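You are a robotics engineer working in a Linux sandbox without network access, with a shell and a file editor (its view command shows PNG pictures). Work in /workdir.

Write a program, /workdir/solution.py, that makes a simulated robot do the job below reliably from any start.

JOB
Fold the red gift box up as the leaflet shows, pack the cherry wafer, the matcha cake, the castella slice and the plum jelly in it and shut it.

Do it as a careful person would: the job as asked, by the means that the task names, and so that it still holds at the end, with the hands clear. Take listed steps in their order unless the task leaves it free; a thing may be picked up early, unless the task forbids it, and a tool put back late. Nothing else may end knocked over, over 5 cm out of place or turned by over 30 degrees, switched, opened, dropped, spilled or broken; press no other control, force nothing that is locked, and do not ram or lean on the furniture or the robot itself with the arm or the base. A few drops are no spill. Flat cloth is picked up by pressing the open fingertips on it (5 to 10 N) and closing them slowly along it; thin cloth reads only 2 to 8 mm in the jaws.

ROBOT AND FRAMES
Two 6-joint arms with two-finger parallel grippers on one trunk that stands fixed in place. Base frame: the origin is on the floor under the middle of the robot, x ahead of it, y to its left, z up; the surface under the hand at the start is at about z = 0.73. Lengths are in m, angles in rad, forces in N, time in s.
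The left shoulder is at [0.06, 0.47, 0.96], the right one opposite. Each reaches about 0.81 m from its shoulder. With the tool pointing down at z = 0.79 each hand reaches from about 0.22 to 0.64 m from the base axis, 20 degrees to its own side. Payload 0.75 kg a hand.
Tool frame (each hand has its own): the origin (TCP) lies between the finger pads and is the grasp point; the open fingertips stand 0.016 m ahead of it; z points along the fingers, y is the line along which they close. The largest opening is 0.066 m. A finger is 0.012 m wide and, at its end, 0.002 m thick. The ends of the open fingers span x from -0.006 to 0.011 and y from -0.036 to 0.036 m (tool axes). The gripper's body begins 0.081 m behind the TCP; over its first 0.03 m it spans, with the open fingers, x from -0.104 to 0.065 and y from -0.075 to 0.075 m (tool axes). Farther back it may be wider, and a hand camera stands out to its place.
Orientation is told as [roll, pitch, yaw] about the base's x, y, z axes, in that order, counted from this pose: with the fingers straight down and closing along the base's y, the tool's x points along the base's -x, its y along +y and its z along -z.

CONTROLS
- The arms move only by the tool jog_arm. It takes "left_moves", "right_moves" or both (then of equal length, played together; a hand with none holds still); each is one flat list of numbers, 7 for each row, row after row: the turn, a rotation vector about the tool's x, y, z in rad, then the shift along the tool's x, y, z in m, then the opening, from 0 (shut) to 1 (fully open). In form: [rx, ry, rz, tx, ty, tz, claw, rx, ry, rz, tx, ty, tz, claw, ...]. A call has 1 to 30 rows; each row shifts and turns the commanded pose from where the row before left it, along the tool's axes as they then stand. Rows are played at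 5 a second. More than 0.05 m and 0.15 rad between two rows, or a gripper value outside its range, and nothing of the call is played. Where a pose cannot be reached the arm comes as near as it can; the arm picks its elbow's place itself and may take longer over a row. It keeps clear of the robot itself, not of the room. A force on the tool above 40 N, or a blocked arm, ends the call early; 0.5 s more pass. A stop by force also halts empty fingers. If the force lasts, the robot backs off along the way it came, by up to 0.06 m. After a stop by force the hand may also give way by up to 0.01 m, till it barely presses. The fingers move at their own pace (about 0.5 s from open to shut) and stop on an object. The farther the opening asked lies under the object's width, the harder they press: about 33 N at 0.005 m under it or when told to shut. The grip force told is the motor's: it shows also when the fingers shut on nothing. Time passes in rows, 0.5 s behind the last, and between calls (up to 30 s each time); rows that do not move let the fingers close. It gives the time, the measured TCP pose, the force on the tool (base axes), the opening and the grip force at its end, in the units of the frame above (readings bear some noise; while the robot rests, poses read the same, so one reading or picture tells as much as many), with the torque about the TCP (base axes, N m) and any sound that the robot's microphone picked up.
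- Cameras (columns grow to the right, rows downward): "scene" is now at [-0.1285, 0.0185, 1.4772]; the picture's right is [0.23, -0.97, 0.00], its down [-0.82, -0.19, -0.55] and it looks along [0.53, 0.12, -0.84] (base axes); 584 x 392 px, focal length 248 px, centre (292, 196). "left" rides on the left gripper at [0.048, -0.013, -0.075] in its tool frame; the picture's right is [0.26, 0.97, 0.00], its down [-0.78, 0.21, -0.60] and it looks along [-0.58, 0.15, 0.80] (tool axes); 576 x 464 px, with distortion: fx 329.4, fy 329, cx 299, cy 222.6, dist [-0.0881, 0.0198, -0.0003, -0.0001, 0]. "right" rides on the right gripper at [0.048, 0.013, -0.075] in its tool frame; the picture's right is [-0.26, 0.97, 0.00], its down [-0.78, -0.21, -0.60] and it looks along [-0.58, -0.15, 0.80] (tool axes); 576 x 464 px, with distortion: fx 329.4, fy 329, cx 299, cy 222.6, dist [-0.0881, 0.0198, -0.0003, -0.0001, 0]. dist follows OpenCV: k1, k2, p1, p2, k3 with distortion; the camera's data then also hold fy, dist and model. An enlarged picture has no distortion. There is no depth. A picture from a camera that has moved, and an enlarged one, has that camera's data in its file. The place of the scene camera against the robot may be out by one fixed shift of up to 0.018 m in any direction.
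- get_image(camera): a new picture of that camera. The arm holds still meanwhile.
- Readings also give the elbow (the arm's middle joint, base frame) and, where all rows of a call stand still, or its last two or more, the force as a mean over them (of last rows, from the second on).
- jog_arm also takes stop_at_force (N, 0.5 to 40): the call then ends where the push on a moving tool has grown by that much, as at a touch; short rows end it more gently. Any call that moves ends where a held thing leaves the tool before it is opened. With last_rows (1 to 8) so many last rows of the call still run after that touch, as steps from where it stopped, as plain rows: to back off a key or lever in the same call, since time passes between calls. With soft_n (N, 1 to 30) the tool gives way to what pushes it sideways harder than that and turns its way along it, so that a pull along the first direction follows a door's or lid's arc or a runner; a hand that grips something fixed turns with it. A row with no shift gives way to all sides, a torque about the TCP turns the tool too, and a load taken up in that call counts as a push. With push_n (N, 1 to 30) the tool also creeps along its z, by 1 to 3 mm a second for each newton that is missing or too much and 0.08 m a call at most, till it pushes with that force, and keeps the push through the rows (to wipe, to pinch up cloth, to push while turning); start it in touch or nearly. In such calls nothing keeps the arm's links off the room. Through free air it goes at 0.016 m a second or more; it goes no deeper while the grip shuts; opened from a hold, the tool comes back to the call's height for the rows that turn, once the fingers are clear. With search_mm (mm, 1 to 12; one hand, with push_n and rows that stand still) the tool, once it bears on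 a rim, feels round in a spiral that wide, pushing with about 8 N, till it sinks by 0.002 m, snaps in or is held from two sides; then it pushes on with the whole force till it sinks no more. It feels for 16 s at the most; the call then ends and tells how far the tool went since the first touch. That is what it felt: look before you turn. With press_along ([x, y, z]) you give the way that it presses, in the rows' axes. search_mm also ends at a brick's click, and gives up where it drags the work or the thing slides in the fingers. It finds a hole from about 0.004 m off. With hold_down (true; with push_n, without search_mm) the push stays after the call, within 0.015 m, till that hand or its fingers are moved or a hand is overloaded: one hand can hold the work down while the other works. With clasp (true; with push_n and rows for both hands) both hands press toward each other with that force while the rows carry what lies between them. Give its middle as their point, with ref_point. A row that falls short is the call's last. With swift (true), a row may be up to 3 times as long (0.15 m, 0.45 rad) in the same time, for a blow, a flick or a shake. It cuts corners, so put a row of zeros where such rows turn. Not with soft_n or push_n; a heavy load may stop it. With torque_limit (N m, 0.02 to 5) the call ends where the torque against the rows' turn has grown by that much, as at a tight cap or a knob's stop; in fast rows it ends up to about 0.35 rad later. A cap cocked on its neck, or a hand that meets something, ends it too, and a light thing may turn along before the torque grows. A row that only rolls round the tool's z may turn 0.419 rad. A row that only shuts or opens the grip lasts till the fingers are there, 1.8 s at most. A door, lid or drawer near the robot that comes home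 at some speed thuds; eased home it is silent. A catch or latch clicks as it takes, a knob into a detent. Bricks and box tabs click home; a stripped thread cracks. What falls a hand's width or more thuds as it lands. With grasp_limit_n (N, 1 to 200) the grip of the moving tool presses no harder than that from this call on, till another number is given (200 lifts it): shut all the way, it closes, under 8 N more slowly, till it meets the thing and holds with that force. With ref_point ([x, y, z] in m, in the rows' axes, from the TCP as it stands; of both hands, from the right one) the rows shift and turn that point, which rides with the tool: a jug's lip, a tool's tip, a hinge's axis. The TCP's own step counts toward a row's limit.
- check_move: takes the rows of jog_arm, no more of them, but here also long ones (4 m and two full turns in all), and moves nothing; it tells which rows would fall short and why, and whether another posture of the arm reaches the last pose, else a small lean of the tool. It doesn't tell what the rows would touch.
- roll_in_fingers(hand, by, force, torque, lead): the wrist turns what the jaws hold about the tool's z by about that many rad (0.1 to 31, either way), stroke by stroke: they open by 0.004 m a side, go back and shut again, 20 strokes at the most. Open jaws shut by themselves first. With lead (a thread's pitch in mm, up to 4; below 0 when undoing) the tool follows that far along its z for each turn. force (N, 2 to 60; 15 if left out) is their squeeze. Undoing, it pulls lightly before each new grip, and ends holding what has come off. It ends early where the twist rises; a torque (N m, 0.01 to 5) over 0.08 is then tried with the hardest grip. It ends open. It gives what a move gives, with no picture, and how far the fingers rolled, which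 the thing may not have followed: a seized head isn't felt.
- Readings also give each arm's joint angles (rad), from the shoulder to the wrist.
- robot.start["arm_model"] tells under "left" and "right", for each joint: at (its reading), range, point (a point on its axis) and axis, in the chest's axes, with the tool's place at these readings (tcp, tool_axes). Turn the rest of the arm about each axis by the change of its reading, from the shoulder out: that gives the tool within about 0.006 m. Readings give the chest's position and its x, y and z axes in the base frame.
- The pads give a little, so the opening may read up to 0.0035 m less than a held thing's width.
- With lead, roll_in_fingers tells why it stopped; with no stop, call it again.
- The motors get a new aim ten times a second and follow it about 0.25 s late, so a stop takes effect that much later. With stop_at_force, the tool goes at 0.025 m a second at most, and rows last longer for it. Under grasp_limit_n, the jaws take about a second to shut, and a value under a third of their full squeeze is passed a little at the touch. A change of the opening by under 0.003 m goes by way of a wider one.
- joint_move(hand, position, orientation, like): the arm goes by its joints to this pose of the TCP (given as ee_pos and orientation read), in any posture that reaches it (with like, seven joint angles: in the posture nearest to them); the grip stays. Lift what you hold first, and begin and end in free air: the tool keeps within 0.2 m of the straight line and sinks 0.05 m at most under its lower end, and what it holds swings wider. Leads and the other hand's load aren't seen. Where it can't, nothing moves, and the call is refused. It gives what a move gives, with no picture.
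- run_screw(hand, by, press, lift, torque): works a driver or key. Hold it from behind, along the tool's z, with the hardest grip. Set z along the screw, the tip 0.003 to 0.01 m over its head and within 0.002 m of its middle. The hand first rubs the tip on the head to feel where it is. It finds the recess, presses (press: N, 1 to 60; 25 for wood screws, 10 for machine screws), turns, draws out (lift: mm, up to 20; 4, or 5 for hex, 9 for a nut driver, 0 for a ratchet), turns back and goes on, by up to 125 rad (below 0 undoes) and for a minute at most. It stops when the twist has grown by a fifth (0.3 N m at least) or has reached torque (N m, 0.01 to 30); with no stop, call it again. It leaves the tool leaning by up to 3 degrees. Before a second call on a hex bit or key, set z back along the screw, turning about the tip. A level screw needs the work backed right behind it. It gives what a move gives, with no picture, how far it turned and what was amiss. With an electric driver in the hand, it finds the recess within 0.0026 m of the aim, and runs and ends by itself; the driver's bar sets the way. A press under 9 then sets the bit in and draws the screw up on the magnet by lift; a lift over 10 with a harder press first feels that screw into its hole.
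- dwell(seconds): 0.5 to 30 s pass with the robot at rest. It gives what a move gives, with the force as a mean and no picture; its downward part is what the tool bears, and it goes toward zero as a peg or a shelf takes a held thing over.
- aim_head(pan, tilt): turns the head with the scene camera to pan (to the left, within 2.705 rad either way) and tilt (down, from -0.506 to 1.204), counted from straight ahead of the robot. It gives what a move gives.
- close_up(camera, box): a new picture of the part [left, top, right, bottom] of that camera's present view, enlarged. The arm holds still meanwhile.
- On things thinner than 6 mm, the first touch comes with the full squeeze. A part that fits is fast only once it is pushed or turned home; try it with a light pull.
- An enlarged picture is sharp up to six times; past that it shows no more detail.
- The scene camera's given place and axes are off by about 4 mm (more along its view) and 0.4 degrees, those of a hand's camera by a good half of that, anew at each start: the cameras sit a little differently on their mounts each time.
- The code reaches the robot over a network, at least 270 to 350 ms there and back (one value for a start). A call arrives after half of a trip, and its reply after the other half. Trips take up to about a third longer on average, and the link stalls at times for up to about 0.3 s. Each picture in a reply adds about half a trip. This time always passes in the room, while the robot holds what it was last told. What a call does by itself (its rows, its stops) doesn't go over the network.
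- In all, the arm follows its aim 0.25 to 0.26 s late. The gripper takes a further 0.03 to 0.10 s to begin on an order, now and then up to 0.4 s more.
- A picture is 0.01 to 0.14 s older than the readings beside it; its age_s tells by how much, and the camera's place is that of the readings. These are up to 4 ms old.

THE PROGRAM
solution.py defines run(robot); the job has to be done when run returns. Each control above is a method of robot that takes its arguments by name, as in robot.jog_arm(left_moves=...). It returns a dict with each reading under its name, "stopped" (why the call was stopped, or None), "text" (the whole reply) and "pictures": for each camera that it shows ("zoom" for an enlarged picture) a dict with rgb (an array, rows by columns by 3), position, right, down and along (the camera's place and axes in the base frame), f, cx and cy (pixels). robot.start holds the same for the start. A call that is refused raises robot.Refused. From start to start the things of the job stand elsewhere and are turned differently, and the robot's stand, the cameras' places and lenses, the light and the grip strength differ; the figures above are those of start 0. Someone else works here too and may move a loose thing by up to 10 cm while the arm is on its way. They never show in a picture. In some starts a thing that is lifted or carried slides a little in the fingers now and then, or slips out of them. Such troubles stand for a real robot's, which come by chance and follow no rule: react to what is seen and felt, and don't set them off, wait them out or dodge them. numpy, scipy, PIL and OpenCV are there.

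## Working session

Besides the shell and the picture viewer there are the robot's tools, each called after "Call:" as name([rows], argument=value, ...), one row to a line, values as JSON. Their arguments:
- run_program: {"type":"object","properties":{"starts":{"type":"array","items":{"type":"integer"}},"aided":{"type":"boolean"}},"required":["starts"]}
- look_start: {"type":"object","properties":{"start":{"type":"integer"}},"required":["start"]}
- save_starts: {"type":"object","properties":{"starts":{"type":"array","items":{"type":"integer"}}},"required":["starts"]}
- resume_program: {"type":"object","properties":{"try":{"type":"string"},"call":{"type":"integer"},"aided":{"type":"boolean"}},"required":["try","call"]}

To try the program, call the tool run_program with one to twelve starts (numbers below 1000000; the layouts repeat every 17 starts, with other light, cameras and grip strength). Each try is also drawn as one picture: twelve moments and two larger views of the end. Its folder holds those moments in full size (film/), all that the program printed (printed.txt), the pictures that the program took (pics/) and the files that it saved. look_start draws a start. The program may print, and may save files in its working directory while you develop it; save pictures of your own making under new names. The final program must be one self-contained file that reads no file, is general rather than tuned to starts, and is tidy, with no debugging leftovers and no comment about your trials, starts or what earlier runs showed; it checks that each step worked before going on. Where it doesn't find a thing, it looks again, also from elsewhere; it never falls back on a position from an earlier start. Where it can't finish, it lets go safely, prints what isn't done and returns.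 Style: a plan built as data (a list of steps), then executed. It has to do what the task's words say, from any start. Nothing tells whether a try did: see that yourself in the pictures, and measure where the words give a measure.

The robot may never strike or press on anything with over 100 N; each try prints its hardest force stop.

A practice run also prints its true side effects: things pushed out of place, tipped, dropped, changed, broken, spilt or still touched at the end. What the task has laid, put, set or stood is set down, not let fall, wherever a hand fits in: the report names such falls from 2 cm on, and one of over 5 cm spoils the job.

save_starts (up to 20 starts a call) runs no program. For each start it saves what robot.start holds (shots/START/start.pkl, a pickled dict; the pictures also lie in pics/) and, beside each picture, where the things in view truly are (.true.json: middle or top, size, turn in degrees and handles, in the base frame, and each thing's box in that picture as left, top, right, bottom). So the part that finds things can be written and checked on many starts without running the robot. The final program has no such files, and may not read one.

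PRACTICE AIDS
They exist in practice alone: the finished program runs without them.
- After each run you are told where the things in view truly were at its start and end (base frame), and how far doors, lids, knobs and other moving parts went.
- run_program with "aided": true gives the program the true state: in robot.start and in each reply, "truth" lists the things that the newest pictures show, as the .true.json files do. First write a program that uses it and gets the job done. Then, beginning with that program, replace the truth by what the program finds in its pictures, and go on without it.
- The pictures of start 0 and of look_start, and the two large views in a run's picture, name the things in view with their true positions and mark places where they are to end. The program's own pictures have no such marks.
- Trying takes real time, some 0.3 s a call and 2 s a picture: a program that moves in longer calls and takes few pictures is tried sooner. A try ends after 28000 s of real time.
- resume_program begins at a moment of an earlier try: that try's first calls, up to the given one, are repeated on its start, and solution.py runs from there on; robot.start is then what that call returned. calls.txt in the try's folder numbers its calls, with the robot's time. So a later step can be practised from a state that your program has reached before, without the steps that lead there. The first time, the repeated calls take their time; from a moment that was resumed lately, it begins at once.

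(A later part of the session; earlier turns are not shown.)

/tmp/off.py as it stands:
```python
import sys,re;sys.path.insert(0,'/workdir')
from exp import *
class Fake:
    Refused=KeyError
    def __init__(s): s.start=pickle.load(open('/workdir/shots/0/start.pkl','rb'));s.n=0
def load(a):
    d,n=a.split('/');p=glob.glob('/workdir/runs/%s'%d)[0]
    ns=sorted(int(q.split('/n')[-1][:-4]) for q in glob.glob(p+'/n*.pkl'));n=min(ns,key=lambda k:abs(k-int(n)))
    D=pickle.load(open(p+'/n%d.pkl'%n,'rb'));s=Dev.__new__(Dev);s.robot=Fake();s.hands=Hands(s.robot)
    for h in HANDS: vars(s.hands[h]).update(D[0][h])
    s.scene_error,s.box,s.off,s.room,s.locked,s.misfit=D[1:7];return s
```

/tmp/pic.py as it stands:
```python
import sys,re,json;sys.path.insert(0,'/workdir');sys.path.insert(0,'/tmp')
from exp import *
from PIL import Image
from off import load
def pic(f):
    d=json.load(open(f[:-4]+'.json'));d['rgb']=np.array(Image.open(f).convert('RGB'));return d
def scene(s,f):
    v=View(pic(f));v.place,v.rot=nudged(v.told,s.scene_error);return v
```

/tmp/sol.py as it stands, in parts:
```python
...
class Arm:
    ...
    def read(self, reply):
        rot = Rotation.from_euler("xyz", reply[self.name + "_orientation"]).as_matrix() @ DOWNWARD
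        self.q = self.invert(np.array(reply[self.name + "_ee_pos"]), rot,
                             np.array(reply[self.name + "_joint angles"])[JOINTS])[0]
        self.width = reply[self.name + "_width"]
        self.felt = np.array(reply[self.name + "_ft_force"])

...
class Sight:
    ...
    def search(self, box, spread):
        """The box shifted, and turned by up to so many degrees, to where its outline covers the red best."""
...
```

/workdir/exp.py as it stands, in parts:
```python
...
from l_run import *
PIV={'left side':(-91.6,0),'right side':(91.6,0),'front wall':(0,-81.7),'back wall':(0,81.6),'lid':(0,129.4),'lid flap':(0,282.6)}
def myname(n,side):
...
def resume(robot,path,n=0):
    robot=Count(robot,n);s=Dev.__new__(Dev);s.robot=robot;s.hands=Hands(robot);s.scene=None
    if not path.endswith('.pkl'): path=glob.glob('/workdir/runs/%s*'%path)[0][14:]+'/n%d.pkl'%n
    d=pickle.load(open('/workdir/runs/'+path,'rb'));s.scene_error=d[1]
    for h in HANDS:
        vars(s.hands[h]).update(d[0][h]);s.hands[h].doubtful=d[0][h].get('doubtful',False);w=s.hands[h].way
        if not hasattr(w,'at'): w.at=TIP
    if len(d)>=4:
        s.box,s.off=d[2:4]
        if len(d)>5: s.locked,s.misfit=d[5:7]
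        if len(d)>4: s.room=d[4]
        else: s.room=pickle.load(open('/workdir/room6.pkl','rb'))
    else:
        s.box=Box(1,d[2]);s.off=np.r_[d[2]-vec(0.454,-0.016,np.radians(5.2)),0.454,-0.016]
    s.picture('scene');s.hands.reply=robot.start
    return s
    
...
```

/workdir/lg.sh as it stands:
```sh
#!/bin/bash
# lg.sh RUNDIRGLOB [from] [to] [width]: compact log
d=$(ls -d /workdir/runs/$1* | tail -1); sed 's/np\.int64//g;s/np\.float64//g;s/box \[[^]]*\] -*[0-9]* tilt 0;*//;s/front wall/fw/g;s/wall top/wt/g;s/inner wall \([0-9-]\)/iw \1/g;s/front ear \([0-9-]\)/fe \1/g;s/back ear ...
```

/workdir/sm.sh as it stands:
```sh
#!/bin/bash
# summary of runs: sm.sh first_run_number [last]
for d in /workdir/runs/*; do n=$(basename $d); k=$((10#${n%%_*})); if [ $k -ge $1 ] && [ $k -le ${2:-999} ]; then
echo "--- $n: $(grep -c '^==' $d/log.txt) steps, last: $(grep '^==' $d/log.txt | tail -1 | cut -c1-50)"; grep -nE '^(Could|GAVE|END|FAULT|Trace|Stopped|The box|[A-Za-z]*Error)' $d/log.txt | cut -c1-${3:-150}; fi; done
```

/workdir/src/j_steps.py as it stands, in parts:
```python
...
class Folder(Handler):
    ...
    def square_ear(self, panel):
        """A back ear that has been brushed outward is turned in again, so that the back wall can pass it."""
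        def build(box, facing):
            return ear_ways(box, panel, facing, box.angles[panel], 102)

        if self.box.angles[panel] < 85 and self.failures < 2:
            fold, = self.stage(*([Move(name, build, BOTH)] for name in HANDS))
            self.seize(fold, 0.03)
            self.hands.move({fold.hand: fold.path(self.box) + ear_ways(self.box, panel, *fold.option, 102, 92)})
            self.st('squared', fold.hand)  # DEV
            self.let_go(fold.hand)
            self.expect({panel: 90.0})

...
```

```bash
cd /workdir; cat > /tmp/sh.py <<'E'
from pic import *
import ast
for d in sys.argv[1:]:
    L=open('/workdir/runs/'+d+'/log.txt').read().splitlines()
    k=[i for i,l in enumerate(L) if l.startswith('astride')][0]
    print('==',d,[l for l in L[:k] if 'staged' in l][-1])
    n=int(re.search(r'#(\d+)',L[k]).group(1));s=load(d+'/%d'%n);b=s.box
    # true box before
    j=max(i for i in range(k) if L[i].startswith('LOC'));print(L[j][:80])
    for l in L[k:k+11]:
        m=re.search(r'box (\[[^]]*\]) (-?[\d.]+) tilt (\S+)',l)
        if not m: continue
        c=np.array(ast.literal_eval(m.group(1)));c[:2]+=s.off[:2]
        rel=b.basis.T@(c-b.origin)*1e3
        ang=[(re.search(r'[; ] ?%s (-?[\d.]+)'%k,l) or [0,'?'])[1] for k in ('back wall','lid','lid flap')]
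        lags=re.findall(r'lag (\[[^]]*\])',l)
        print(l.split()[0],np.round(rel[:2]),m.group(2),m.group(3),ang,*[re.sub(' +',' ',x) for x in lags])
E
python3 /tmp/sh.py 084_start86 084_start94 084_start82 083_start67 083_start76 082_start54
```

```text
== 084_start86   staged 0.0 [('l', 1, 0), ('r', 1, -20)]
LOC [379.  41. -15.] mis 0.014 err [-1.1  0.7 -0.6] iw 86+5 lid -0+4
astride [ 3. -2.] -16 0; ['90.7', '55.5', '?'] [ 1.7 6.3 -1.2]
flap [ -1. -10.] -16 0; ['90.1', '69.6', '58.8'] [-2.8 -2.8 0.9] [-2.4 -0.9 -0.2]
tuck [-0. -7.] -16 0; ['87.1', '74.7', '58.8'] [-5.4 -2.4 -3. ] [-2. -0.6 -0.8]
tuck [-1. -3.] -16 0; ['85.9', '77.4', '58.8'] [-4.8 -1.9 -2.5] [-3.9 -0.1 -0.4]
tuck [ 0. -0.] -16 0; ['85.7', '77.4', '76'] [-4. -0.4 -2.7] [-2.8 0.8 0.1]
tuck [1. 2.] -16 0; ['85.6', '76.9', '88.2'] [-2.4 2.1 -2.7] [-1.1 1.6 2.2]
tuck [3. 8.] -16 0; ['85.9', '79.3', '83.3'] [ 0.2 7.6 -3.1] [ 0.1 6.4 10.7]
tuck [ 5. 11.] -17 0; ['85.8', '79.4', '84.7'] [ 4.6 11.8 2.2] [ 2.3 10.3 24.8]
off [1. 5.] -17 0; ['90.5', '83.8', '?'] [-1.7 2.7 -2.7] [-2.1 -0.3 -0.5]
down [2. 5.] -17 0; ['90.5', '87.7', '?'] [0.3 4.6 2.7]
== 084_start94   staged 0.5 [('r', 1, 20), ('l', 1, -20)]
LOC [382.  61. -24.] mis 0.002 err [ 3.4 -0.5  0.1] *bw 42-11 *lid 0+13 ns 90-6 
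astride [-4. -0.] -156 0; ['90.7', '59.6', '47.3'] [ 1.2 5. -0.6]
flap [-6. -6.] -155 0; ['90.6', '69.2', '47.3'] [-1.5 -3.1 0.9] [-1.2 -0.3 -0.1]
tuck [-6. -4.] -155 0; ['87.4', '75.1', '52'] [-2.1 -1.6 -2.3] [-0.5 -1.5 -1.1]
tuck [-5. -4.] -155 0; ['85.7', '77.3', '66.6'] [-1.9 -1.2 -2.6] [-0.5 -1.8 -2.2]
tuck [-3.  0.] -156 0; ['85.7', '77.4', '78.3'] [-0.7 1.8 -2.6] [ 2.1 -1.1 -0.7]
tuck [-2.  3.] -156 0; ['85.6', '77.2', '91.5'] [ 0. 4.2 -2.8] [3.8 0.1 0.2]
tuck [-2.  6.] -156 0; ['85.9', '79.5', '88.7'] [ 0.8 8.1 -2.5] [4.4 3.9 9.1]
tuck [0. 9.] -156 0; ['85.9', '79.6', '90.7'] [ 5. 13.3 2.4] [ 5.9 8.5 19.8]
off [-4. -4.] -156 0; ['86', '79.6', '88.7'] [1. 0.4 6.6] [-0.4 0.8 0.5]
down [ 2. -7.] -156 0; ['86', '79.6', '88.6'] [ 7.6 -0.5 15.7]
== 084_start82   staged 0.1 [('l', 1, 0), ('r', 1, -20)]
LOC [402. -19. -15.] mis 0.010 err [-0.6 -0.7 -0.4] lid -0+7 fbe 91-9
astride [ 2. -0.] -16 0; ['90.7', '56.8', '51.3'] [3.6 5.3 0.8]
flap [-0. -7.] -16 0; ['90.6', '68.8', '57.6'] [-1.1 -3.7 3.3] [-0. 0.4 -0.6]
tuck [-0. -4.] -15 0; ['88.3', '73.8', '57.7'] [-4.5 -3.5 -1.1] [ 1.8 -0.4 -2. ]
tuck [ 0. -3.] -16 0; ['85.7', '76.8', '69.5'] [-3.6 -2. -1.4] [ 1.7 0.3 -1.7]
tuck [ 2. -0.] -16 0; ['85.6', '77', '82'] [-1.3 1.1 -1.2] [ 3. 0.9 -0.5]
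tuck [3. 3.] -16 0; ['85.5', '76.3', '94.7'] [ 1.1 4. -1.4] [4.4 2.3 2.2]
tuck [4. 8.] -17 0; ['86', '79.6', '90.4'] [ 3.8 9.4 -2.2] [3.5 5.8 7.7]
tuck [5. 9.] -17 0; ['86.5', '83.2', '91.6'] [ 5. 10.1 -1.7] [4.9 4.7 4.4]
off [1. 4.] -17 0; ['86.9', '87.1', '90.6'] [ 1. 4.6 -2.2] [ 1.1 0.5 -0.8]
down [1. 3.] -17 0; ['87.8', '94.7', '85'] [ 0.9 6.1 -1. ]
== 083_start67   staged 3.6 [('l', 1, 0), ('r', 1, -20)]
LOC [362. -61. -15.] mis 0.001 err [-0.4 -0.9  0.2] nbe 92-1
astride [ 2. -2.] -15 0; ['90.6', '58.4', '51.7'] [-0.8 -1.3 2.5]
flap [ 2. -2.] -15 0; ['90.6', '69', '54.3'] [-2.1 -1. -2.4] [-0.4 -0.2 -0.2]
tuck [ 2. -2.] -15 0; ['89.2', '71.3', '58'] [-3.4 -0.8 -3.3] [-0.3 -1.2 -0.6]
tuck [ 2. -2.] -15 0; ['88', '72.7', '71.2'] [-3.5 -0.4 -4. ] [-0.5 -0.8 -0.8]
tuck [ 3. -1.] -15 0; ['85.5', '74.8', '84.8'] [-2.8 1. -4.6] [-0.4 0.2 0.8]
tuck [ 3. -1.] -15 0; ['85.3', '74.9', '101.6'] [-2.6 1.1 -4.6] [-0.2 1.1 0.7]
tuck [4. 3.] -16 0; ['86', '79.7', '96.6'] [-0.3 4.9 -4. ] [-0.2 2.6 2.7]
tuck [5. 5.] -16 0; ['86.7', '84.7', '96.1'] [ 2.6 7.7 -3.6] [1.2 4.6 3.2]
off [6. 4.] -16 0; ['87.6', '86.1', '91.6'] [ 3.4 5.4 -2.3] [ 0.2 0.2 -1.1]
down [6. 4.] -16 0; ['87.6', '94.8', '84.8'] [ 3. 7. -1.3]
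== 083_start76   staged 2.3 [('r', 1, 20), ('l', 1, -20)]
LOC [ 360. -121.  -26.] mis 0.004 err [-0.5 -0.2 -0.5] bw 19-4
astride [ 6. -2.] -153 0; ['90.5', '60.1', '51.3'] [-1.4 -1.3 1.3]
flap [ 6. -2.] -153 0; ['90.5', '67', '52.5'] [-2.2 -1.9 -2.1] [-1.6 -1.6 1.2]
tuck [ 6. -2.] -153 0; ['90.1', '69.3', '60.9'] [-3.8 -0.3 -3.5] [-0.9 -3.5 0.3]
tuck [ 6. -2.] -153 0; ['89.6', '69.7', '75.1'] [-3.5 -0.4 -3.4] [-0.8 -2.5 0.6]
tuck [ 6. -2.] -153 0; ['88.1', '71.3', '89'] [-2.9 -0.1 -3.5] [-0.4 -1.6 0.6]
tuck [ 7. -2.] -154 0; ['86.8', '72.4', '100.2'] [-2.2 1.1 -3.4] [ 0.7 -1. 1.6]
tuck [9. 2.] -153 0; ['85.8', '78.4', '98.7'] [-0.2 4.4 -2.3] [1.8 2.1 4.1]
tuck [9. 2.] -153 0; ['86.5', '83.6', '98.1'] [ 0.2 5. -2.3] [1.9 1.8 4.3]
off [9. 2.] -153 0; ['86.8', '85.8', '91'] [ 1.3 5. -1.1] [-1.8 -1.8 1.6]
down [9. 2.] -153 0; ['87.6', '94.9', '84.8'] [ 0.1 6. -1.3]Traceback (most recent call last):
  File "/tmp/sh.py", line 5, in <module>
    k=[i for i,l in enumerate(L) if l.startswith('astride')][0]
      ~~~~~~~~~~~~~~~~~~~~~~~~~~~~~~~~~~~~~~~~~~~~~~~~~~~~~~^^^
IndexError: list index out of range
```

```bash
cd /workdir; ./sm.sh 84 84 120 | grep -v "loosen\|shut the lid: the pict\|FAULT stopped.*force\|^.*END" | cut -c1-130; python3 /tmp/sh.py 084_start89 084_start91 084_start95 084_start87 | cut -c1-110
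```

```text
--- 084_start81: 27 steps, last: == shut the lid 1663 #630  box [0.441, 0.015, 0.73
94:FAULT stopped in row 28 (left hand): the held thing left the tool; the commanded pose is now the measured one
95:FAULT stopped in row 2 (left hand): the held thing left the tool; the commanded pose is now the measured one
--- 084_start82: 27 steps, last: == shut the lid 1505 #575  box [0.413, 0.0, 0.731]
98:FAULT stopped in row 28 (right hand): the held thing left the tool; the commanded pose is now the measured one
--- 084_start83: 27 steps, last: == shut the lid 1680 #638  box [0.378, -0.02, 0.73
--- 084_start86: 37 steps, last: == shut the lid 1928 #748  box [0.376, 0.008, 0.73
216:Could not yet pack the plum jelly: the plum jelly is not where it was.
290:Could not yet shut the lid: a move ended early (stopped in row 18 (left hand): the force on the tool passed its limi
295:Could not yet shut the lid: a move ended early (stopped in row 17 (left hand): the force on the tool passed its limi
304:Could not yet shut the lid: a move ended early (stopped in row 18 (left hand): the force on the tool passed its limi
309:Could not yet shut the lid: a move ended early (stopped in row 18 (right hand): the force on the tool passed its lim
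314:Could not yet shut the lid: a move ended early (stopped in row 16 (right hand): the force on the tool passed its lim
319:Could not yet shut the lid: a move ended early (stopped in row 16 (right hand): the force on the tool passed its lim
324:Could not yet shut the lid: a move ended early (stopped in row 19 (right hand): the force on the tool passed its lim
325:GAVE UP shut the lid a move ended early (stopped in row 19 (right hand): the force on the tool passed its limit at 4
--- 084_start87: 29 steps, last: == shut the lid 1689 #628  box [0.411, 0.004, 0.73
156:FAULT stopped in row 9 (left hand): the held thing left the tool; the commanded pose is now the measured one
160:Could not yet pack the cherry wafer: a move ended early (stopped in row 1 (left hand): the force on the tool passed 
183:FAULT stopped in row 9 (right hand): the held thing left the tool; the commanded pose is now the measured one
186:Could not yet pack the matcha cake: a move ended early (stopped in row 9 (right hand): the held thing left the tool;
--- 084_start89: 37 steps, last: == shut the lid 2009 #780  box [0.412, 0.028, 0.73
98:FAULT stopped in row 6 (right hand): the held thing left the tool; the commanded pose is now the measured one
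115:Could not yet stand the near wing up: the left hand did not get under the near wing.
305:Could not yet shut the lid: the box has been moved.
343:Could not yet shut the lid: the box has been moved.
363:Could not yet shut the lid: the box has been moved.
364:GAVE UP shut the lid the box has been moved
--- 084_start90: 36 steps, last: == shut the lid 1746 #676  box [0.339, -0.056, 0.7
88:FAULT row 1 (row 1: the arm would meet the robot's body; short by 0.005 m and 0.017 rad)
90:Could not yet roll the inner wall over: a move ended early (left hand out of reach, approached as far as the arm can)
227:Could not yet shut the lid: the box has been moved.
261:Could not yet shut the lid: a move ended early (stopped in row 12 (right hand): the force on the tool passed its lim
266:Could not yet shut the lid: a move ended early (stopped in row 13 (right hand): the force on the tool passed its lim
271:Could not yet shut the lid: a move ended early (stopped in row 13 (right hand): the force on the tool passed its lim
276:Could not yet shut the lid: a move ended early (stopped in row 14 (right hand): the force on the tool passed its lim
281:Could not yet shut the lid: a move ended early (stopped in row 14 (right hand): the force on the tool passed its lim
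286:Could not yet shut the lid: a move ended early (stopped in row 14 (right hand): the force on the tool passed its lim
287:GAVE UP shut the lid a move ended early (stopped in row 14 (right hand): the force on the tool passed its limit at 4
--- 084_start91: 37 steps, last: == shut the lid 2016 #756  box [0.365, -0.031, 0.7
98:FAULT stopped in row 28 (right hand): the held thing left the tool; the commanded pose is now the measured one
211:Could not yet pack the plum jelly: the plum jelly is not where it was.
295:Could not yet shut the lid: a move ended early (stopped in row 16 (right hand): the force on the tool passed its lim
300:Could not yet shut the lid: a move ended early (stopped in row 14 (right hand): the force on the tool passed its lim
305:Could not yet shut the lid: a move ended early (stopped in row 16 (right hand): the force on the tool passed its lim
310:Could not yet shut the lid: a move ended early (stopped in row 17 (right hand): the force on the tool passed its lim
315:Could not yet shut the lid: a move ended early (stopped in row 18 (left hand): the force on the tool passed its limi
320:Could not yet shut the lid: a move ended early (stopped in row 15 (right hand): the force on the tool passed its lim
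321:GAVE UP shut the lid a move ended early (stopped in row 15 (right hand): the force on the tool passed its limit at 4
--- 084_start92: 27 steps, last: == shut the lid 1641 #612  box [0.48, 0.022, 0.731
176:Could not yet pack the matcha cake: the jaws could not take the matcha cake.
--- 084_start94: 37 steps, last: == shut the lid 1798 #685  box [0.365, -0.036, 0.7
90:FAULT stopped in row 28 (left hand): the held thing left the tool; the commanded pose is now the measured one
91:FAULT stopped in row 2 (left hand): the held thing left the tool; the commanded pose is now the measured one
155:FAULT stopped in row 14 (left hand): the held thing left the tool; the commanded pose is now the measured one
158:Could not yet pack the cherry wafer: a move ended early (stopped in row 14 (left hand): the held thing left the tool
252:Could not yet shut the lid: a move ended early (stopped in row 16 (left hand): the force on the tool passed its limi
257:Could not yet shut the lid: a move ended early (stopped in row 16 (left hand): the force on the tool passed its limi
266:Could not yet shut the lid: a move ended early (stopped in row 16 (left hand): the force on the tool passed its limi
271:Could not yet shut the lid: a move ended early (stopped in row 16 (left hand): the force on the tool passed its limi
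276:Could not yet shut the lid: a move ended early (stopped in row 16 (right hand): the force on the tool passed its lim
281:Could not yet shut the lid: a move ended early (stopped in row 16 (right hand): the force on the tool passed its lim
286:Could not yet shut the lid: a move ended early (stopped in row 17 (left hand): the force on the tool passed its limi
287:GAVE UP shut the lid a move ended early (stopped in row 17 (left hand): the force on the tool passed its limit at 47
--- 084_start95: 36 steps, last: == shut the lid 1843 #693  box [0.339, -0.068, 0.7
91:FAULT stopped in row 6 (right hand): the held thing left the tool; the commanded pose is now the measured one
249:Could not yet shut the lid: a move ended early (stopped in row 12 (right hand): the force on the tool passed its lim
254:Could not yet shut the lid: a move ended early (stopped in row 13 (right hand): the force on the tool passed its lim
259:Could not yet shut the lid: a move ended early (stopped in row 13 (right hand): the force on the tool passed its lim
264:Could not yet shut the lid: a move ended early (stopped in row 14 (right hand): the force on the tool passed its lim
269:Could not yet shut the lid: a move ended early (stopped in row 14 (right hand): the force on the tool passed its lim
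282:Could not yet shut the lid: a move ended early (stopped in row 13 (right hand): the force on the tool passed its lim
287:Could not yet shut the lid: a move ended early (stopped in row 14 (right hand): the force on the tool passed its lim
288:GAVE UP shut the lid a move ended early (stopped in row 14 (right hand): the force on the tool passed its limit at 4
--- 084_start96: 28 steps, last: == shut the lid 1632 #625  box [0.439, -0.001, 0.7
100:FAULT stopped in row 28 (left hand): the held thing left the tool; the commanded pose is now the measured one
101:FAULT stopped in row 2 (left hand): the held thing left the tool; the commanded pose is now the measured one
168:Could not yet pack the cherry wafer: the jaws could not take the cherry wafer.
== 084_start89   staged 0.0 [('l', 1, -20), ('r', 1, 0)]
LOC [381.  79.   4.] mis 0.004 err [-0.6  0.7 -0.3] 
astride [ 3. -5.] 3 0; ['90.6', '57.7', '52'] [ 3.4 4.9 -1.7]
flap [  2. -10.] 3 0; ['90.5', '69.2', '56.8'] [ 0.4 -0.3 0.9] [-0.5 -0.2 -0.6]
tuck [ 2. -8.] 3 0; ['87.7', '74.6', '56.8'] [-1.6 0.5 -1.1] [-0.8 -1.7 -1.9]
tuck [ 1. -1.] 2 0; ['85.8', '77.8', '60.6'] [-1.6 1. -1.3] [-4.1 2.6 -2.2]
tuck [ 2. -0.] 3 0; ['85.6', '77.3', '77.3'] [-1.3 1.6 -1.8] [-1.9 2. 0.2]
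tuck [2. 1.] 3 0; ['85.6', '77', '89.9'] [-1. 2.1 -1.8] [-1.1 0.4 1. ]
tuck [3. 6.] 2 0; ['85.9', '79.2', '86.2'] [ 3.5 7. -1.8] [-0.8 5.7 10.8]
tuck [7. 8.] 2 0; ['85.9', '79.2', '88.4'] [ 6.5 11.6 2.6] [ 5.1 7.3 20.8]
off [8. 7.] 2 0; ['90.6', '74.3', '90.7'] [6.8 7.8 6.6] [-0.1 -0.4 -1.2]
down [7. 6.] 2 0; ['90.6', '88.5', '?'] [6. 8.6 2.3]
== 084_start91   staged 0.0 [('l', 1, 0), ('r', 1, -20)]
LOC [380. -20. -15.] mis 0.003 err [-0.  -0.9 -0.2] 
astride [ 1. -3.] -15 0; ['90.7', '56', '48.7'] [ 2.5 6.6 -1.5]
flap [ -1. -10.] -15 0; ['90.4', '68.8', '54.5'] [-2.1 -3.1 1.2] [ 0.8 -0.6 -0.1]
tuck [-1. -7.] -14 0; ['86.8', '75.3', '54.5'] [-2.4 -1.5 -0.2] [ 1.2 -1.5 -0.7]
tuck [-1. -3.] -14 0; ['85.8', '77.6', '57.7'] [-2.2 -1.3 -0.2] [ 0.9 -0.2 -0.9]
tuck [0. 0.] -15 0; ['85.7', '77.7', '71.8'] [-0.4 0.9 -0.2] [ 1.3 0.1 -0.3]
tuck [1. 3.] -15 0; ['85.6', '77.1', '83.9'] [ 1.6 4.1 -0.3] [2.8 1.3 1.5]
tuck [1. 7.] -15 0; ['85.9', '79.5', '80.9'] [ 2.5 8. -2.3] [ 3. 5.4 10.3]
tuck [ 5. 10.] -15 0; ['85.8', '79.5', '80.8'] [ 6.3 13. 1.7] [ 6. 9.2 25.9]
off [-2.  4.] -16 0; ['90.5', '84.7', '?'] [-0.4 2.5 -3.5] [ 1.5 -0.4 0.4]
down [1. 2.] -16 0; ['90.5', '87.5', '?'] [2.5 3.7 3.4]
== 084_start95   staged 0.0 [('l', 1, 0), ('r', 1, 0)]
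LOC [343. -78. -16.] mis 0.006 err [1.8 0.1 0. ] lid 0+5
astride [ 1. -4.] -16 0; ['90.7', '54.8', '52.6'] [ 2.7 6.9 -0.5]
flap [ -3. -11.] -16 0; ['89.6', '67.7', '64.7'] [-3.6 -2.6 3. ] [-0.2 0. 0.4]
tuck [ -2. -10.] -16 0; ['86.6', '73.2', '64.1'] [-4.5 -1.7 2. ] [ 0.2 -1.9 -0.6]
tuck [-4. -4.] -16 0; ['85.7', '75.9', '63.9'] [-3.9 -1.5 1.7] [-1.8 -0.6 -1.2]
tuck [-4. -4.] -16 0; ['85.5', '76.1', '79.2'] [-3.8 -1.4 1.5] [-1.7 -1.5 -1.1]
tuck [-4. -3.] -16 0; ['85.4', '75.8', '94.3'] [-3.7 -1.3 1.5] [-1.8 -1.6 -0.6]
tuck [-3.  3.] -17 0; ['85.9', '79.2', '85.2'] [ 0.1 5.7 -2.7] [-2.1 2.9 5.3]
tuck [1. 6.] -18 0; ['88', '76.9', '92.3'] [5.6 8.6 2.6] [1.5 3.8 6.7]
off [1. 5.] -18 0; ['90.5', '74.9', '94.3'] [6.1 5.8 6. ] [-0.2 0.7 0.1]
== 084_start87   staged 0.0 [('l', 1, 0), ('r', 1, -20)]
LOC [383.   2. -16.] mis 0.010 err [-0.4  0.6 -0.1] iw 86+5
astride [ 1. -1.] -16 0; ['90.7', '55.2', '48.5'] [2.2 5.9 0.5]
flap [ 0. -4.] -16 0; ['90.6', '68', '57.5'] [-1.7 -1.6 2.6] [-0.9 0.2 -1.4]
tuck [ 1. -3.] -15 0; ['89', '72.6', '57.4'] [-2.5 -1.2 0. ] [-0.5 -2.6 -3. ]
tuck [ 1. -2.] -15 0; ['85.6', '76.5', '67.4'] [-2.2 -0.7 -0.3] [-0.3 -1.2 -3.3]
tuck [ 1. -1.] -16 0; ['85.5', '76.1', '80.3'] [-1.1 1.2 0. ] [ 0.6 -0.6 -1. ]
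tuck [3. 2.] -16 0; ['85.3', '75.2', '94.5'] [ 0.1 3.2 -0.2] [1.2 1.5 1.5]
tuck [3. 7.] -16 0; ['86', '79.9', '91.3'] [ 2.4 7.6 -1.7] [1.1 4.6 3.5]
tuck [3. 7.] -16 0; ['86.6', '84.7', '91.4'] [ 2.6 8.3 -3.7] [0.6 4.2 3. ]
off [3. 7.] -16 0; ['86.9', '87', '90.6'] [ 3. 8. -2.9] [-1. -0.1 -1. ]
down [3. 6.] -16 0; ['90.5', '92', '88.3'] [ 1.8 5.4 -2. ]
```

```bash
cd /workdir; f() { ./lg.sh $1 $2 $3 300 | sed -E 's/(fw|[LR]wing|[LR]side|[LR]fe|[LR]be|wt|iw) -?[0-9.]+;? ?//g; s/plum j \[[^]]*\] -?[0-9]+ tilt [0-9]+;?//' | grep -v "^tuck\|cross" | cut -c1-150; echo; }; f 084_start90 214 234; f 084_start89 250 364; grep -n "== shut\|== raise" runs/084_start90/log.txt | head -3 | cut -c1-120
```

```text
LOC [343. -37. 6.] mis 0.001 err [-1. -0.2 -0.1] +5 *fbe 91-0
== raise the back wall 1390 #543  
 place 29.5 -> 0.5 [ 0.36 0.06 -25.002]
 slide ('far side', -40, 1, 15, 'right') 0.0
LOC [360. 59. -24.] mis 0.002 err [-1. -0.2 -0.2] +5
 staged 0.3 [('r', 'far side', -1, 25), ('l', -30, 1, 15)]
flap 1448 #558 r lag [1.5 0.8 2.5] w1.9 l lag [-1.5 -0.2 -1.1] w1.8  
held 1462 #561 r lag [-0.6 2.1 2.9] w1.9 l lag [1.6 1.8 1.4] w1.8 box [0.364, 0.061, 0.733] -24 tilt 1;  lid 8.3; back wall 90.3 
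LOC [360. 61. -24.] mis 0.005 err [-0. -0.5 -0.3] +5 *bw 42-2 *lid 0+2
== shut the lid 1479 #569  back wall 41.9; 
 place 1.7 -> 0.2 [ 0.34 0.06 -5. ]
 slide ('far side', 40, -1, 30, 'left') 0.0
LOC [296. -82. -49.] mis 0.003 err [3.1 2.7 0.3] *bw 30+6 *lid -0+3 *flap 52+1
Could not yet shut the lid: the box has been moved.
== shut the lid 1500 #575  lid flap 52.1; 
 place 27.9 -> 0.3 [ 0.34 -0.06 -20.001]
 slide ('near side', 40, -1, 15, 'left') 0.0
LOC [335. -63. -21.] mis 0.001 err [-0.8 0.6 -0.3] 
 staged 0.1 [('l', 1, 0), ('r', -1, 20)]

astride 1626 #613 l lag [-1.3 0.6 -1.1] w63.7  back wall 85.6; lid 67.6; 
flap 1632 #614 l lag [-0.9 0. 0.1] w63.8 r lag [-0.9 -1.1 -2.4] w0.0  lid flap 19.6; back wall 85; lid 73.2; 
off 1642 #622 l lag [-4.6 3.3 -4.9] w64.0 r lag [ 0.6 -0.7 -0.5] w0.0  lid flap 16.9; back wall 88.6; lid 87.4; 
down 1656 #629 l lag [-1.7 3. 1.1] w64.2  back wall 90.5; lid 88.5; 
LOC [389. 82. 2.] mis 0.007 err [-0.3 -0.3 -0.2] +6 *bw 52-2 *lid 55+2 *flap 14+1 nbe 89+14
Could not yet shut the lid: the pictures don't show it done.
== shut the lid 1662 #634  lid 54.8; back wall 51.8; 
 staged 0.7 [('l', 1, 0), ('r', 1, 0)]
astride 1684 #639 l lag [-2.4 1.4 -0.3] w64.2  back wall 84.2; lid 68.3; 
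flap 1689 #640 l lag [-1.5 0.8 0.5] w64.2 r lag [-1.7 -1. -2. ] w0.0  lid flap 18.4; back wall 85; lid 73.4; 
off 1699 #648 l lag [-1.9 4.9 -4.7] w63.9 r lag [0.3 0.4 0.6] w0.0  back wall 89.2; lid 86.4; 
down 1708 #653 l lag [-0. 4.9 1.2] w64.0  back wall 90.5; lid 88.5; 
LOC [392. 86. 3.] mis 0.008 err [-1.1 0.6 -0.6] +6 *bw 52-0 *lid 55-0 *flap 13-1 nbe 89+14
Could not yet shut the lid: the pictures don't show it done.
== shut the lid 1715 #658  
 place 0.8 -> 0.4 [ 0.42 0.08 20.001]
 staged 0.8 [('l', -1, 20), ('r', -1, 0)]
astride 1747 #667 l lag [-0.9 0.8 -1.9] w63.9  back wall 87.6; lid 67.8; 
flap 1752 #668 l lag [-0.6 -0.2 -0.9] w64.0 r lag [-1.5 -0.4 -1.5] w0.0  lid flap 16.6; back wall 86.5; lid 71.6; 
off 1763 #676 l lag [ 0.8 4.3 -5.3] w64.4 r lag [ 1.4 -0.5 -1.2] w0.0  lid flap 11.2; back wall 88.1; lid 90.1; 
down 1776 #683 l lag [3.5 4. 2.7] w64.6  back wall 90.5; lid 88.6; 
LOC [397. 82. 2.] mis 0.006 err [ 0.2 0.1 -0.4] +6 *bw 53-1 *lid 56+0 *flap 13+1 nbe 89+14
Could not yet shut the lid: the pictures don't show it done.
== shut the lid 1789 #690  lid flap 12.8; 
 place 1.1 -> 0.5 [ 0.42 0.08 20.001]
 slide ('near side', 40, -1, 0, 'left') 0.0
LOC [397. 56. 11.] mis 0.004 err [-0.3 1.1 -0.3] +6 *bw 52-1 *lid 56+1 *flap 13-2 nbe 89+14
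Could not yet shut the lid: the box has been moved.
== shut the lid 1807 #696  lid 55.9; lid flap 12.9; 
 staged 0.6 [('l', 1, -20), ('r', 1, 20)]
astride 1829 #701 l lag [-0.5 1.7 -2. ] w63.9  back wall 86.5; lid 69.2; lid flap 13 
flap 1835 #702 l lag [-0.3 1.1 -1.1] w64.0 r lag [-0.6 0.8 -2.4] w0.0  lid flap 16; back wall 85.5; lid 73.2; 
off 1846 #710 l lag [ 0.4 3.9 -5.5] w62.3 r lag [ 0.1 0.1 -1.1] w0.0  back wall 87.7; lid 90.6; 
down 1856 #715 l lag [1.3 4.6 2.6] w62.3  back wall 90.5; lid 88.6; 
LOC [399. 55. 10.] mis 0.004 err [-0.1 1. -0.5] +6 *bw 52+1 *lid 56-1 *flap 13-2 nbe 89+14
Could not yet shut the lid: the pictures don't show it done.
== shut the lid 1863 #720  lid flap 12.8; 
 place 0.9 -> 0.6 [ 0.38 -0.06 -25.002]
 staged 0.9 [('l', -1, 20), ('r', -1, -20)]
astride 1896 #728 l lag [ 0.5 2.8 -0.4] w62.2  back wall 90.5; lid 61.4; lid flap 4.5 
flap 1901 #729 l lag [0.2 1.1 0.2] w62.0 r lag [-1. 0.5 -2.3] w0.0  lid flap 15.6; back wall 86.7; lid 72.1; 
off 1911 #737 l lag [ 1.4 5. -5.5] w62.4 r lag [ 1.1 0.4 -1.3] w0.0  lid flap 8.9; back wall 88; lid 90.4; 
down 1925 #743 l lag [3.6 4.2 3. ] w62.4  back wall 90.5; lid 88.6; 
LOC [402. 55. 10.] mis 0.004 err [-0.6 1.5 0.1] +5 *bw 53+0 *lid 57+0 *flap 13-4 nbe 89+15 nw 95+5
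Could not yet shut the lid: the pictures don't show it done.
== shut the lid 1937 #750  lid flap 12.8; 
 place 1.2 -> 0.6 [ 0.38 -0.06 -25.002]
 slide ('near side', 40, -1, 0, 'left') 0.0
LOC [408. 30. 19.] mis 0.004 err [-1.1 0.8 0.1] +5 *bw 52-0 *lid 56+1 *flap 13-4 nbe 89+15 nw 95+5
Could not yet shut the lid: the box has been moved.
== shut the lid 1954 #756  lid flap 12.8; 
 place 1.0 -> 0.6 [ 0.38 -0.06 -25.002]
 staged 1.0 [('l', 1, -20), ('r', 1, 20)]
astride 1976 #761 l lag [-0.4 2.1 -1.7] w64.0  back wall 86.2; lid 69; lid flap 12.9; 
flap 1982 #762 l lag [-0.3 0.8 -0.9] w64.1 r lag [-0.8 0.4 -2.9] w0.2  lid flap 15.9; back wall 85.1; lid 73.5; 
off 1992 #770 l lag [ 1.8 5.3 -5.7] w64.3 r lag [ 0.2 -1.2 -0.8] w0.2  lid flap 10.8; back wall 88.1; lid 90.1; 
down 2002 #775 l lag [4. 3.3 2.6] w64.6  back wall 90.5; lid 88.6; 
LOC [415. 30. 20.] mis 0.003 err [-0.1 1.4 -0.2] +5 *bw 52+2 *lid 56-1 *flap 13-5 nbe 89+15 nw 95+4
Could not yet shut the lid: the pictures don't show it done.
== shut the lid 2009 #780  lid 56; lid flap 12.8; back wall 51.8; 
 place 1.2 -> 0.6 [ 0.38 -0.06 -25.002]
 slide ('near side', -40, -1, 15, 'left') 0.0
LOC [445. -52. 42.] mis 0.002 err [ 5.9 -5.6 -1.3] +5 *bw 61-11 *lid 57+3 *flap 13-5 nbe 90+14 fs 90+10
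Could not yet shut the lid: the box has been moved.
GAVE UP shut the lid the box has been moved

215:== raise the back wall 1390 #543  box [0.347, -0.037, 0.731] 6 tilt 0; plum j [0.386, -0.07, 0.742] -171 tilt 0; wal
223:== shut the lid 1479 #569  box [0.363, 0.06, 0.731] -24 tilt 0; plum j [0.38, 0.013, 0.742] 159 tilt 0; Llid wing 98
228:== shut the lid 1500 #575  box [0.298, -0.084, 0.731] -49 tilt 0; plum j [0.3, -0.127, 0.742] 135 tilt 0; wall top 9
```

```bash
cd /workdir; f() { ./lg.sh $1 $2 $3 300 | sed -E 's/(fw|[LR]wing|[LR]side|[LR]fe|[LR]be|wt|iw) -?[0-9.]+;? ?//g' | grep -v "^tuck\|cross\|sink 0.0[1-9]" | cut -c1-${4:-150}; echo; }; f 084_start90 82 96; f 084_start87 146 190 170;  f 084_start86 204 217; f 084_start91 199 212; f 084_start92 164 178; f 084_start96 156 170; f 084_start89 108 118
```

```text
 place 1.5 -> 0.3 [ 0.4 -0.04 -30.002]
 slide ('near side', 40, 1, 0, 'left') 0.0
LOC [399. -39. -29.] mis 0.000 err [-1.4 -0.6 -0.1] +7 -8
 staged 0.0 [('r', 25, 1, -30), ('l', -65, 25, 0, 1, -76)]
rolled 765 #274 r lag [ 0.2 1.9 12. ] w26.3 
squeezed 772 #276 r lag [0.5 0.6 9.6] w8.2 
FAULT row 1 (row 1: the arm would meet the robot's body; short by 0.005 m and 0.017 rad)
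LOC [400. -38. -29.] mis 0.002 err [-1.1 -0.4 0.1] *-5 -30 -15 nfe 90-7
Could not yet roll the inner wall over: a move ended early (left hand out of reach, approached as far as the arm can).
== roll the inner wall over 797 #289 
 staged 0.3 [('r', 25, 1, -30), ('l', -65, 25, 0, -1, -76)]
rolled 826 #295 r lag [ 1.1 -0.2 4.4] w24.6 heard: click, click 
squeezed 832 #297 r lag [0.4 0.5 2. ] w8.4 
pressed 848 #303 r lag [0. 0.4 2.1] w9.0 l lag [-1.4 0.5 -0.9] w0.1 
opened 853 #305 r lag [0.5 1.1 4.2] w15.9 l lag [-1.9 0.9 -1.7] w0.1 

free 1305 #447 l lag [-1.2 -1.5 1.1] w34.6 lid flap 48.8; 
LOC [390. -48. 8.] mis 0.001 err [-0.3 0.5 -0.2] +6 *flap 49+0
== pack the cherry wafer 1308 #450 
 staged 0.0 [('l', 1, -20)]
 sweet cherry wafer 0.76 0.9 [-3. -2. 0.]
 sink 0.0 [-0.6 0.9 0.8] [-2.3 1.7 -0.2]
grip 1334 #464 l lag [ 0.3 1.5 -1.8] w51.5 cherry [0.368, 0.54, 0.743] -72 tilt 0; 
FAULT stopped in row 9 (left hand): the held thing left the tool; the commanded pose is now the measured one
FAULT stopped in row 1 (left hand): the force on the tool passed its limit at 41 N (the readings are from after the stop); the commanded pose is now the measured one
LOC [390. -48. 8.] mis 0.000 err [-0.5 0.5 -0.2] +6
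 packed? cherry wafer 0.01 [-37. 19. 0.]
Could not yet pack the cherry wafer: a move ended early (stopped in row 1 (left hand): the force on the tool passed its limit at 41 N (the readings are from after the sto
== pack the cherry wafer 1352 #475 cherry [0.365, 0.536, 0.743] -67 tilt 0; 
 staged 0.0 [('l', -1, 20)]
 sweet cherry wafer 0.77 0.89 [-2. -1. 0.]
 survey 0.9 [ 3. 0. -4.] [0. 0. 1.]
 sink 0.0 [ 1.4 0.3 -0.9] [-0.4 -1.9 0.4]
grip 1400 #496 l lag [-0.8 -1. 1.1] w52.1 cherry [0.365, 0.536, 0.743] -67 tilt 0; 
leg 1407 #497 l lag [-1.6 1.8 -0.5] w51.5 cherry [0.344, -0.015, 0.809] -84 tilt 1; 
 held 0.83 [-1. 0. 0.]
leg 1410 #499 l lag [-1.8 1.5 0.5] w51.5 cherry [0.344, -0.015, 0.743] -84 tilt 1; 
LOC [388. -48. 8.] mis 0.001 err [-1.2 0.4 -0.2] +6
 packed? cherry wafer 0.78 [-1. 0. 0.]
== pack the matcha cake 1419 #504 cherry [0.343, -0.016, 0.742] -84 tilt 0; 
 staged 0.0 [('r', 1, 0)]
 sweet matcha cake 0.75 0.91 [-5. 2. 0.]
 sink 0.0 [ 0.6 1. -0.3] [-0.8 -1.3 -1.1]
grip 1441 #516 r lag [-2.2 -2.4 -2.2] w39.3 matcha [0.522, -0.269, 0.743] 93 tilt 0; 
FAULT stopped in row 9 (right hand): the held thing left the tool; the commanded pose is now the measured one
LOC [388. -48. 8.] mis 0.001 err [-1.3 0.4 -0.2] +6
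 packed? matcha cake 0.0 [-51. -39. 0.]
Could not yet pack the matcha cake: a move ended early (stopped in row 9 (right hand): the held thing left the tool; the commanded pose is now the measured one).
== pack the matcha cake 1459 #526 matcha [0.512, -0.26, 0.743] 86 tilt 0; 
 staged 0.0 [('r', -1, 0)]
 sweet matcha cake 0.74 0.92 [-3. 2. 0.]
 survey 0.89 [1. 0. 1.] [-0. 0.15 0.99]

LOC [344. -33. 5.] mis 0.003 err [-1. 0.5 -0.2] +6
 packed? castella slice 0.71 [-1. 1. 0.]
== pack the plum jelly 1421 #535 castel [0.383, 0.001, 0.742] 5 tilt 0; 
 staged 0.0 [('r', 1, 0)]
 sweet plum jelly 0.76 0.93 [1. 0. 0.]
 sink 0.0 [ 1. -1.3 -1.1] [ 0.2 -1.9 0.5]
grip 1452 #548 r lag [-2.2 -1.4 0.1] w0.0 plum j [0.355, -0.364, 0.743] -176 tilt 0; 
LOC [344. -33. 5.] mis 0.003 err [-1. 0.5 -0.2] +6
 packed? plum jelly 0.0 [-49. -41. 0.]
Could not yet pack the plum jelly: the plum jelly is not where it was.
== pack the plum jelly 1462 #554 plum j [0.355, -0.364, 0.743] -176 tilt 0; 

LOC [376. -33. 6.] mis 0.002 err [ 0.6 0.2 -0.1] fbe 81+1
 packed? castella slice 0.69 [4. 1. 0.]
== pack the plum jelly 1473 #538 castel [0.406, 0.006, 0.742] 6 tilt 0; 
 staged 0.0 [('r', 1, 20)]
 sweet plum jelly 0.68 0.84 [-2. 3. 0.]
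 sink 0.0 [ 0.4 -0.9 -0. ] [ 0.8 -1.3 1. ]
grip 1499 #550 r lag [-2. -0.6 -0.9] w0.2 plum j [0.365, -0.36, 0.743] 18 tilt 0; 
LOC [376. -33. 6.] mis 0.002 err [ 0.6 0.2 -0.1] 
 packed? plum jelly 0.0 [-49. -40. 0.]
Could not yet pack the plum jelly: the plum jelly is not where it was.
== pack the plum jelly 1508 #556 plum j [0.365, -0.36, 0.743] 18 tilt 0; 

 slide ('near side', -40, 1, -15, 'left') 0.0
LOC [359. -77. 15.] mis 0.001 err [-0.4 -0.3 0.1] 
 staged 0.0 [('r', -1, -20)]
 sweet matcha cake 0.67 0.8 [-5. 2. 0.]
 survey 0.9 [2. 1. 6.] [-0.57 0.02 0.82]
 sink 0.0 [ 1.6 -0.5 0.2] [ 0.5 -1.5 0.5]
nudged 1373 #493 r lag [-0.4 -1. -0.3] w11.7 matcha [0.466, -0.293, 0.743] 177 tilt 0 
LOC [359. -77. 15.] mis 0.000 err [-0.1 -0.1 0.4] 
 packed? matcha cake 0.0 [-32. 55. 0.]
Could not yet pack the matcha cake: the jaws could not take the matcha cake.
== pack the matcha cake 1382 #499 matcha [0.466, -0.293, 0.743] 177 tilt 0; 
 staged 0.3 [('r', -1, -20)]

scoop 1294 #464 r lag [-0.5 -3.4 1. ] w2.3 box [0.379, 0.059, 0.733] -174 tilt 1; lid flap 43.4; lid 1.9; 
free 1316 #472 r lag [ 1.8 0.8 -2.2] w35.0 lid flap 52 
LOC [381. -58. -5.] mis 0.001 err [0.3 0.2 0.4] *flap 52+1
== pack the cherry wafer 1319 #475 
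 staged 0.0 [('l', 1, 0)]
 sweet cherry wafer 0.85 0.9 [-2. -3. 0.]
 sink 0.0 [ 0.9 -1.8 -3.3] [ 4.6 -3. 12.3]
LOC [380. -58. -6.] mis 0.001 err [-0.8 0.2 0.2] 
 packed? cherry wafer 0.01 [ -4. -46. 0.]
Could not yet pack the cherry wafer: the jaws could not take the cherry wafer.
== pack the cherry wafer 1356 #495 cherry [0.483, 0.44, 0.743] -115 tilt 0; lid flap 52; 
 staged 0.0 [('l', -1, 0)]

LOC [403. -13. -33.] mis 0.001 err [-0.4 0.9 -0.1] 
== stand the near wing up 904 #322 
 staged 0.0 [('r', 'near side', 0, 1, 15), ('l', -20, 1, -40)]
tipped 921 #327 r lag [ 2.6 -0.6 -1.6] w1.8 box [0.402, -0.017, 0.742] -34 tilt 6; 
scoop 928 #330 l lag [-2.8 1.9 -0.8] w6.4 
 regrip 0.0
LOC [407. -17. -34.] mis 0.000 err [-1.3 -0.5 -0.1] *nw 5-1
Could not yet stand the near wing up: the left hand did not get under the near wing.
== stand the near wing up 945 #339 
 staged 0.1 [('r', 'far side', 0, 1, 15), ('l', 20, -1, -40)]
tipped 964 #344 r lag [-0.6 -1.1 -0.8] w1.7 box [0.404, -0.019, 0.741] -34 tilt 7; 
```

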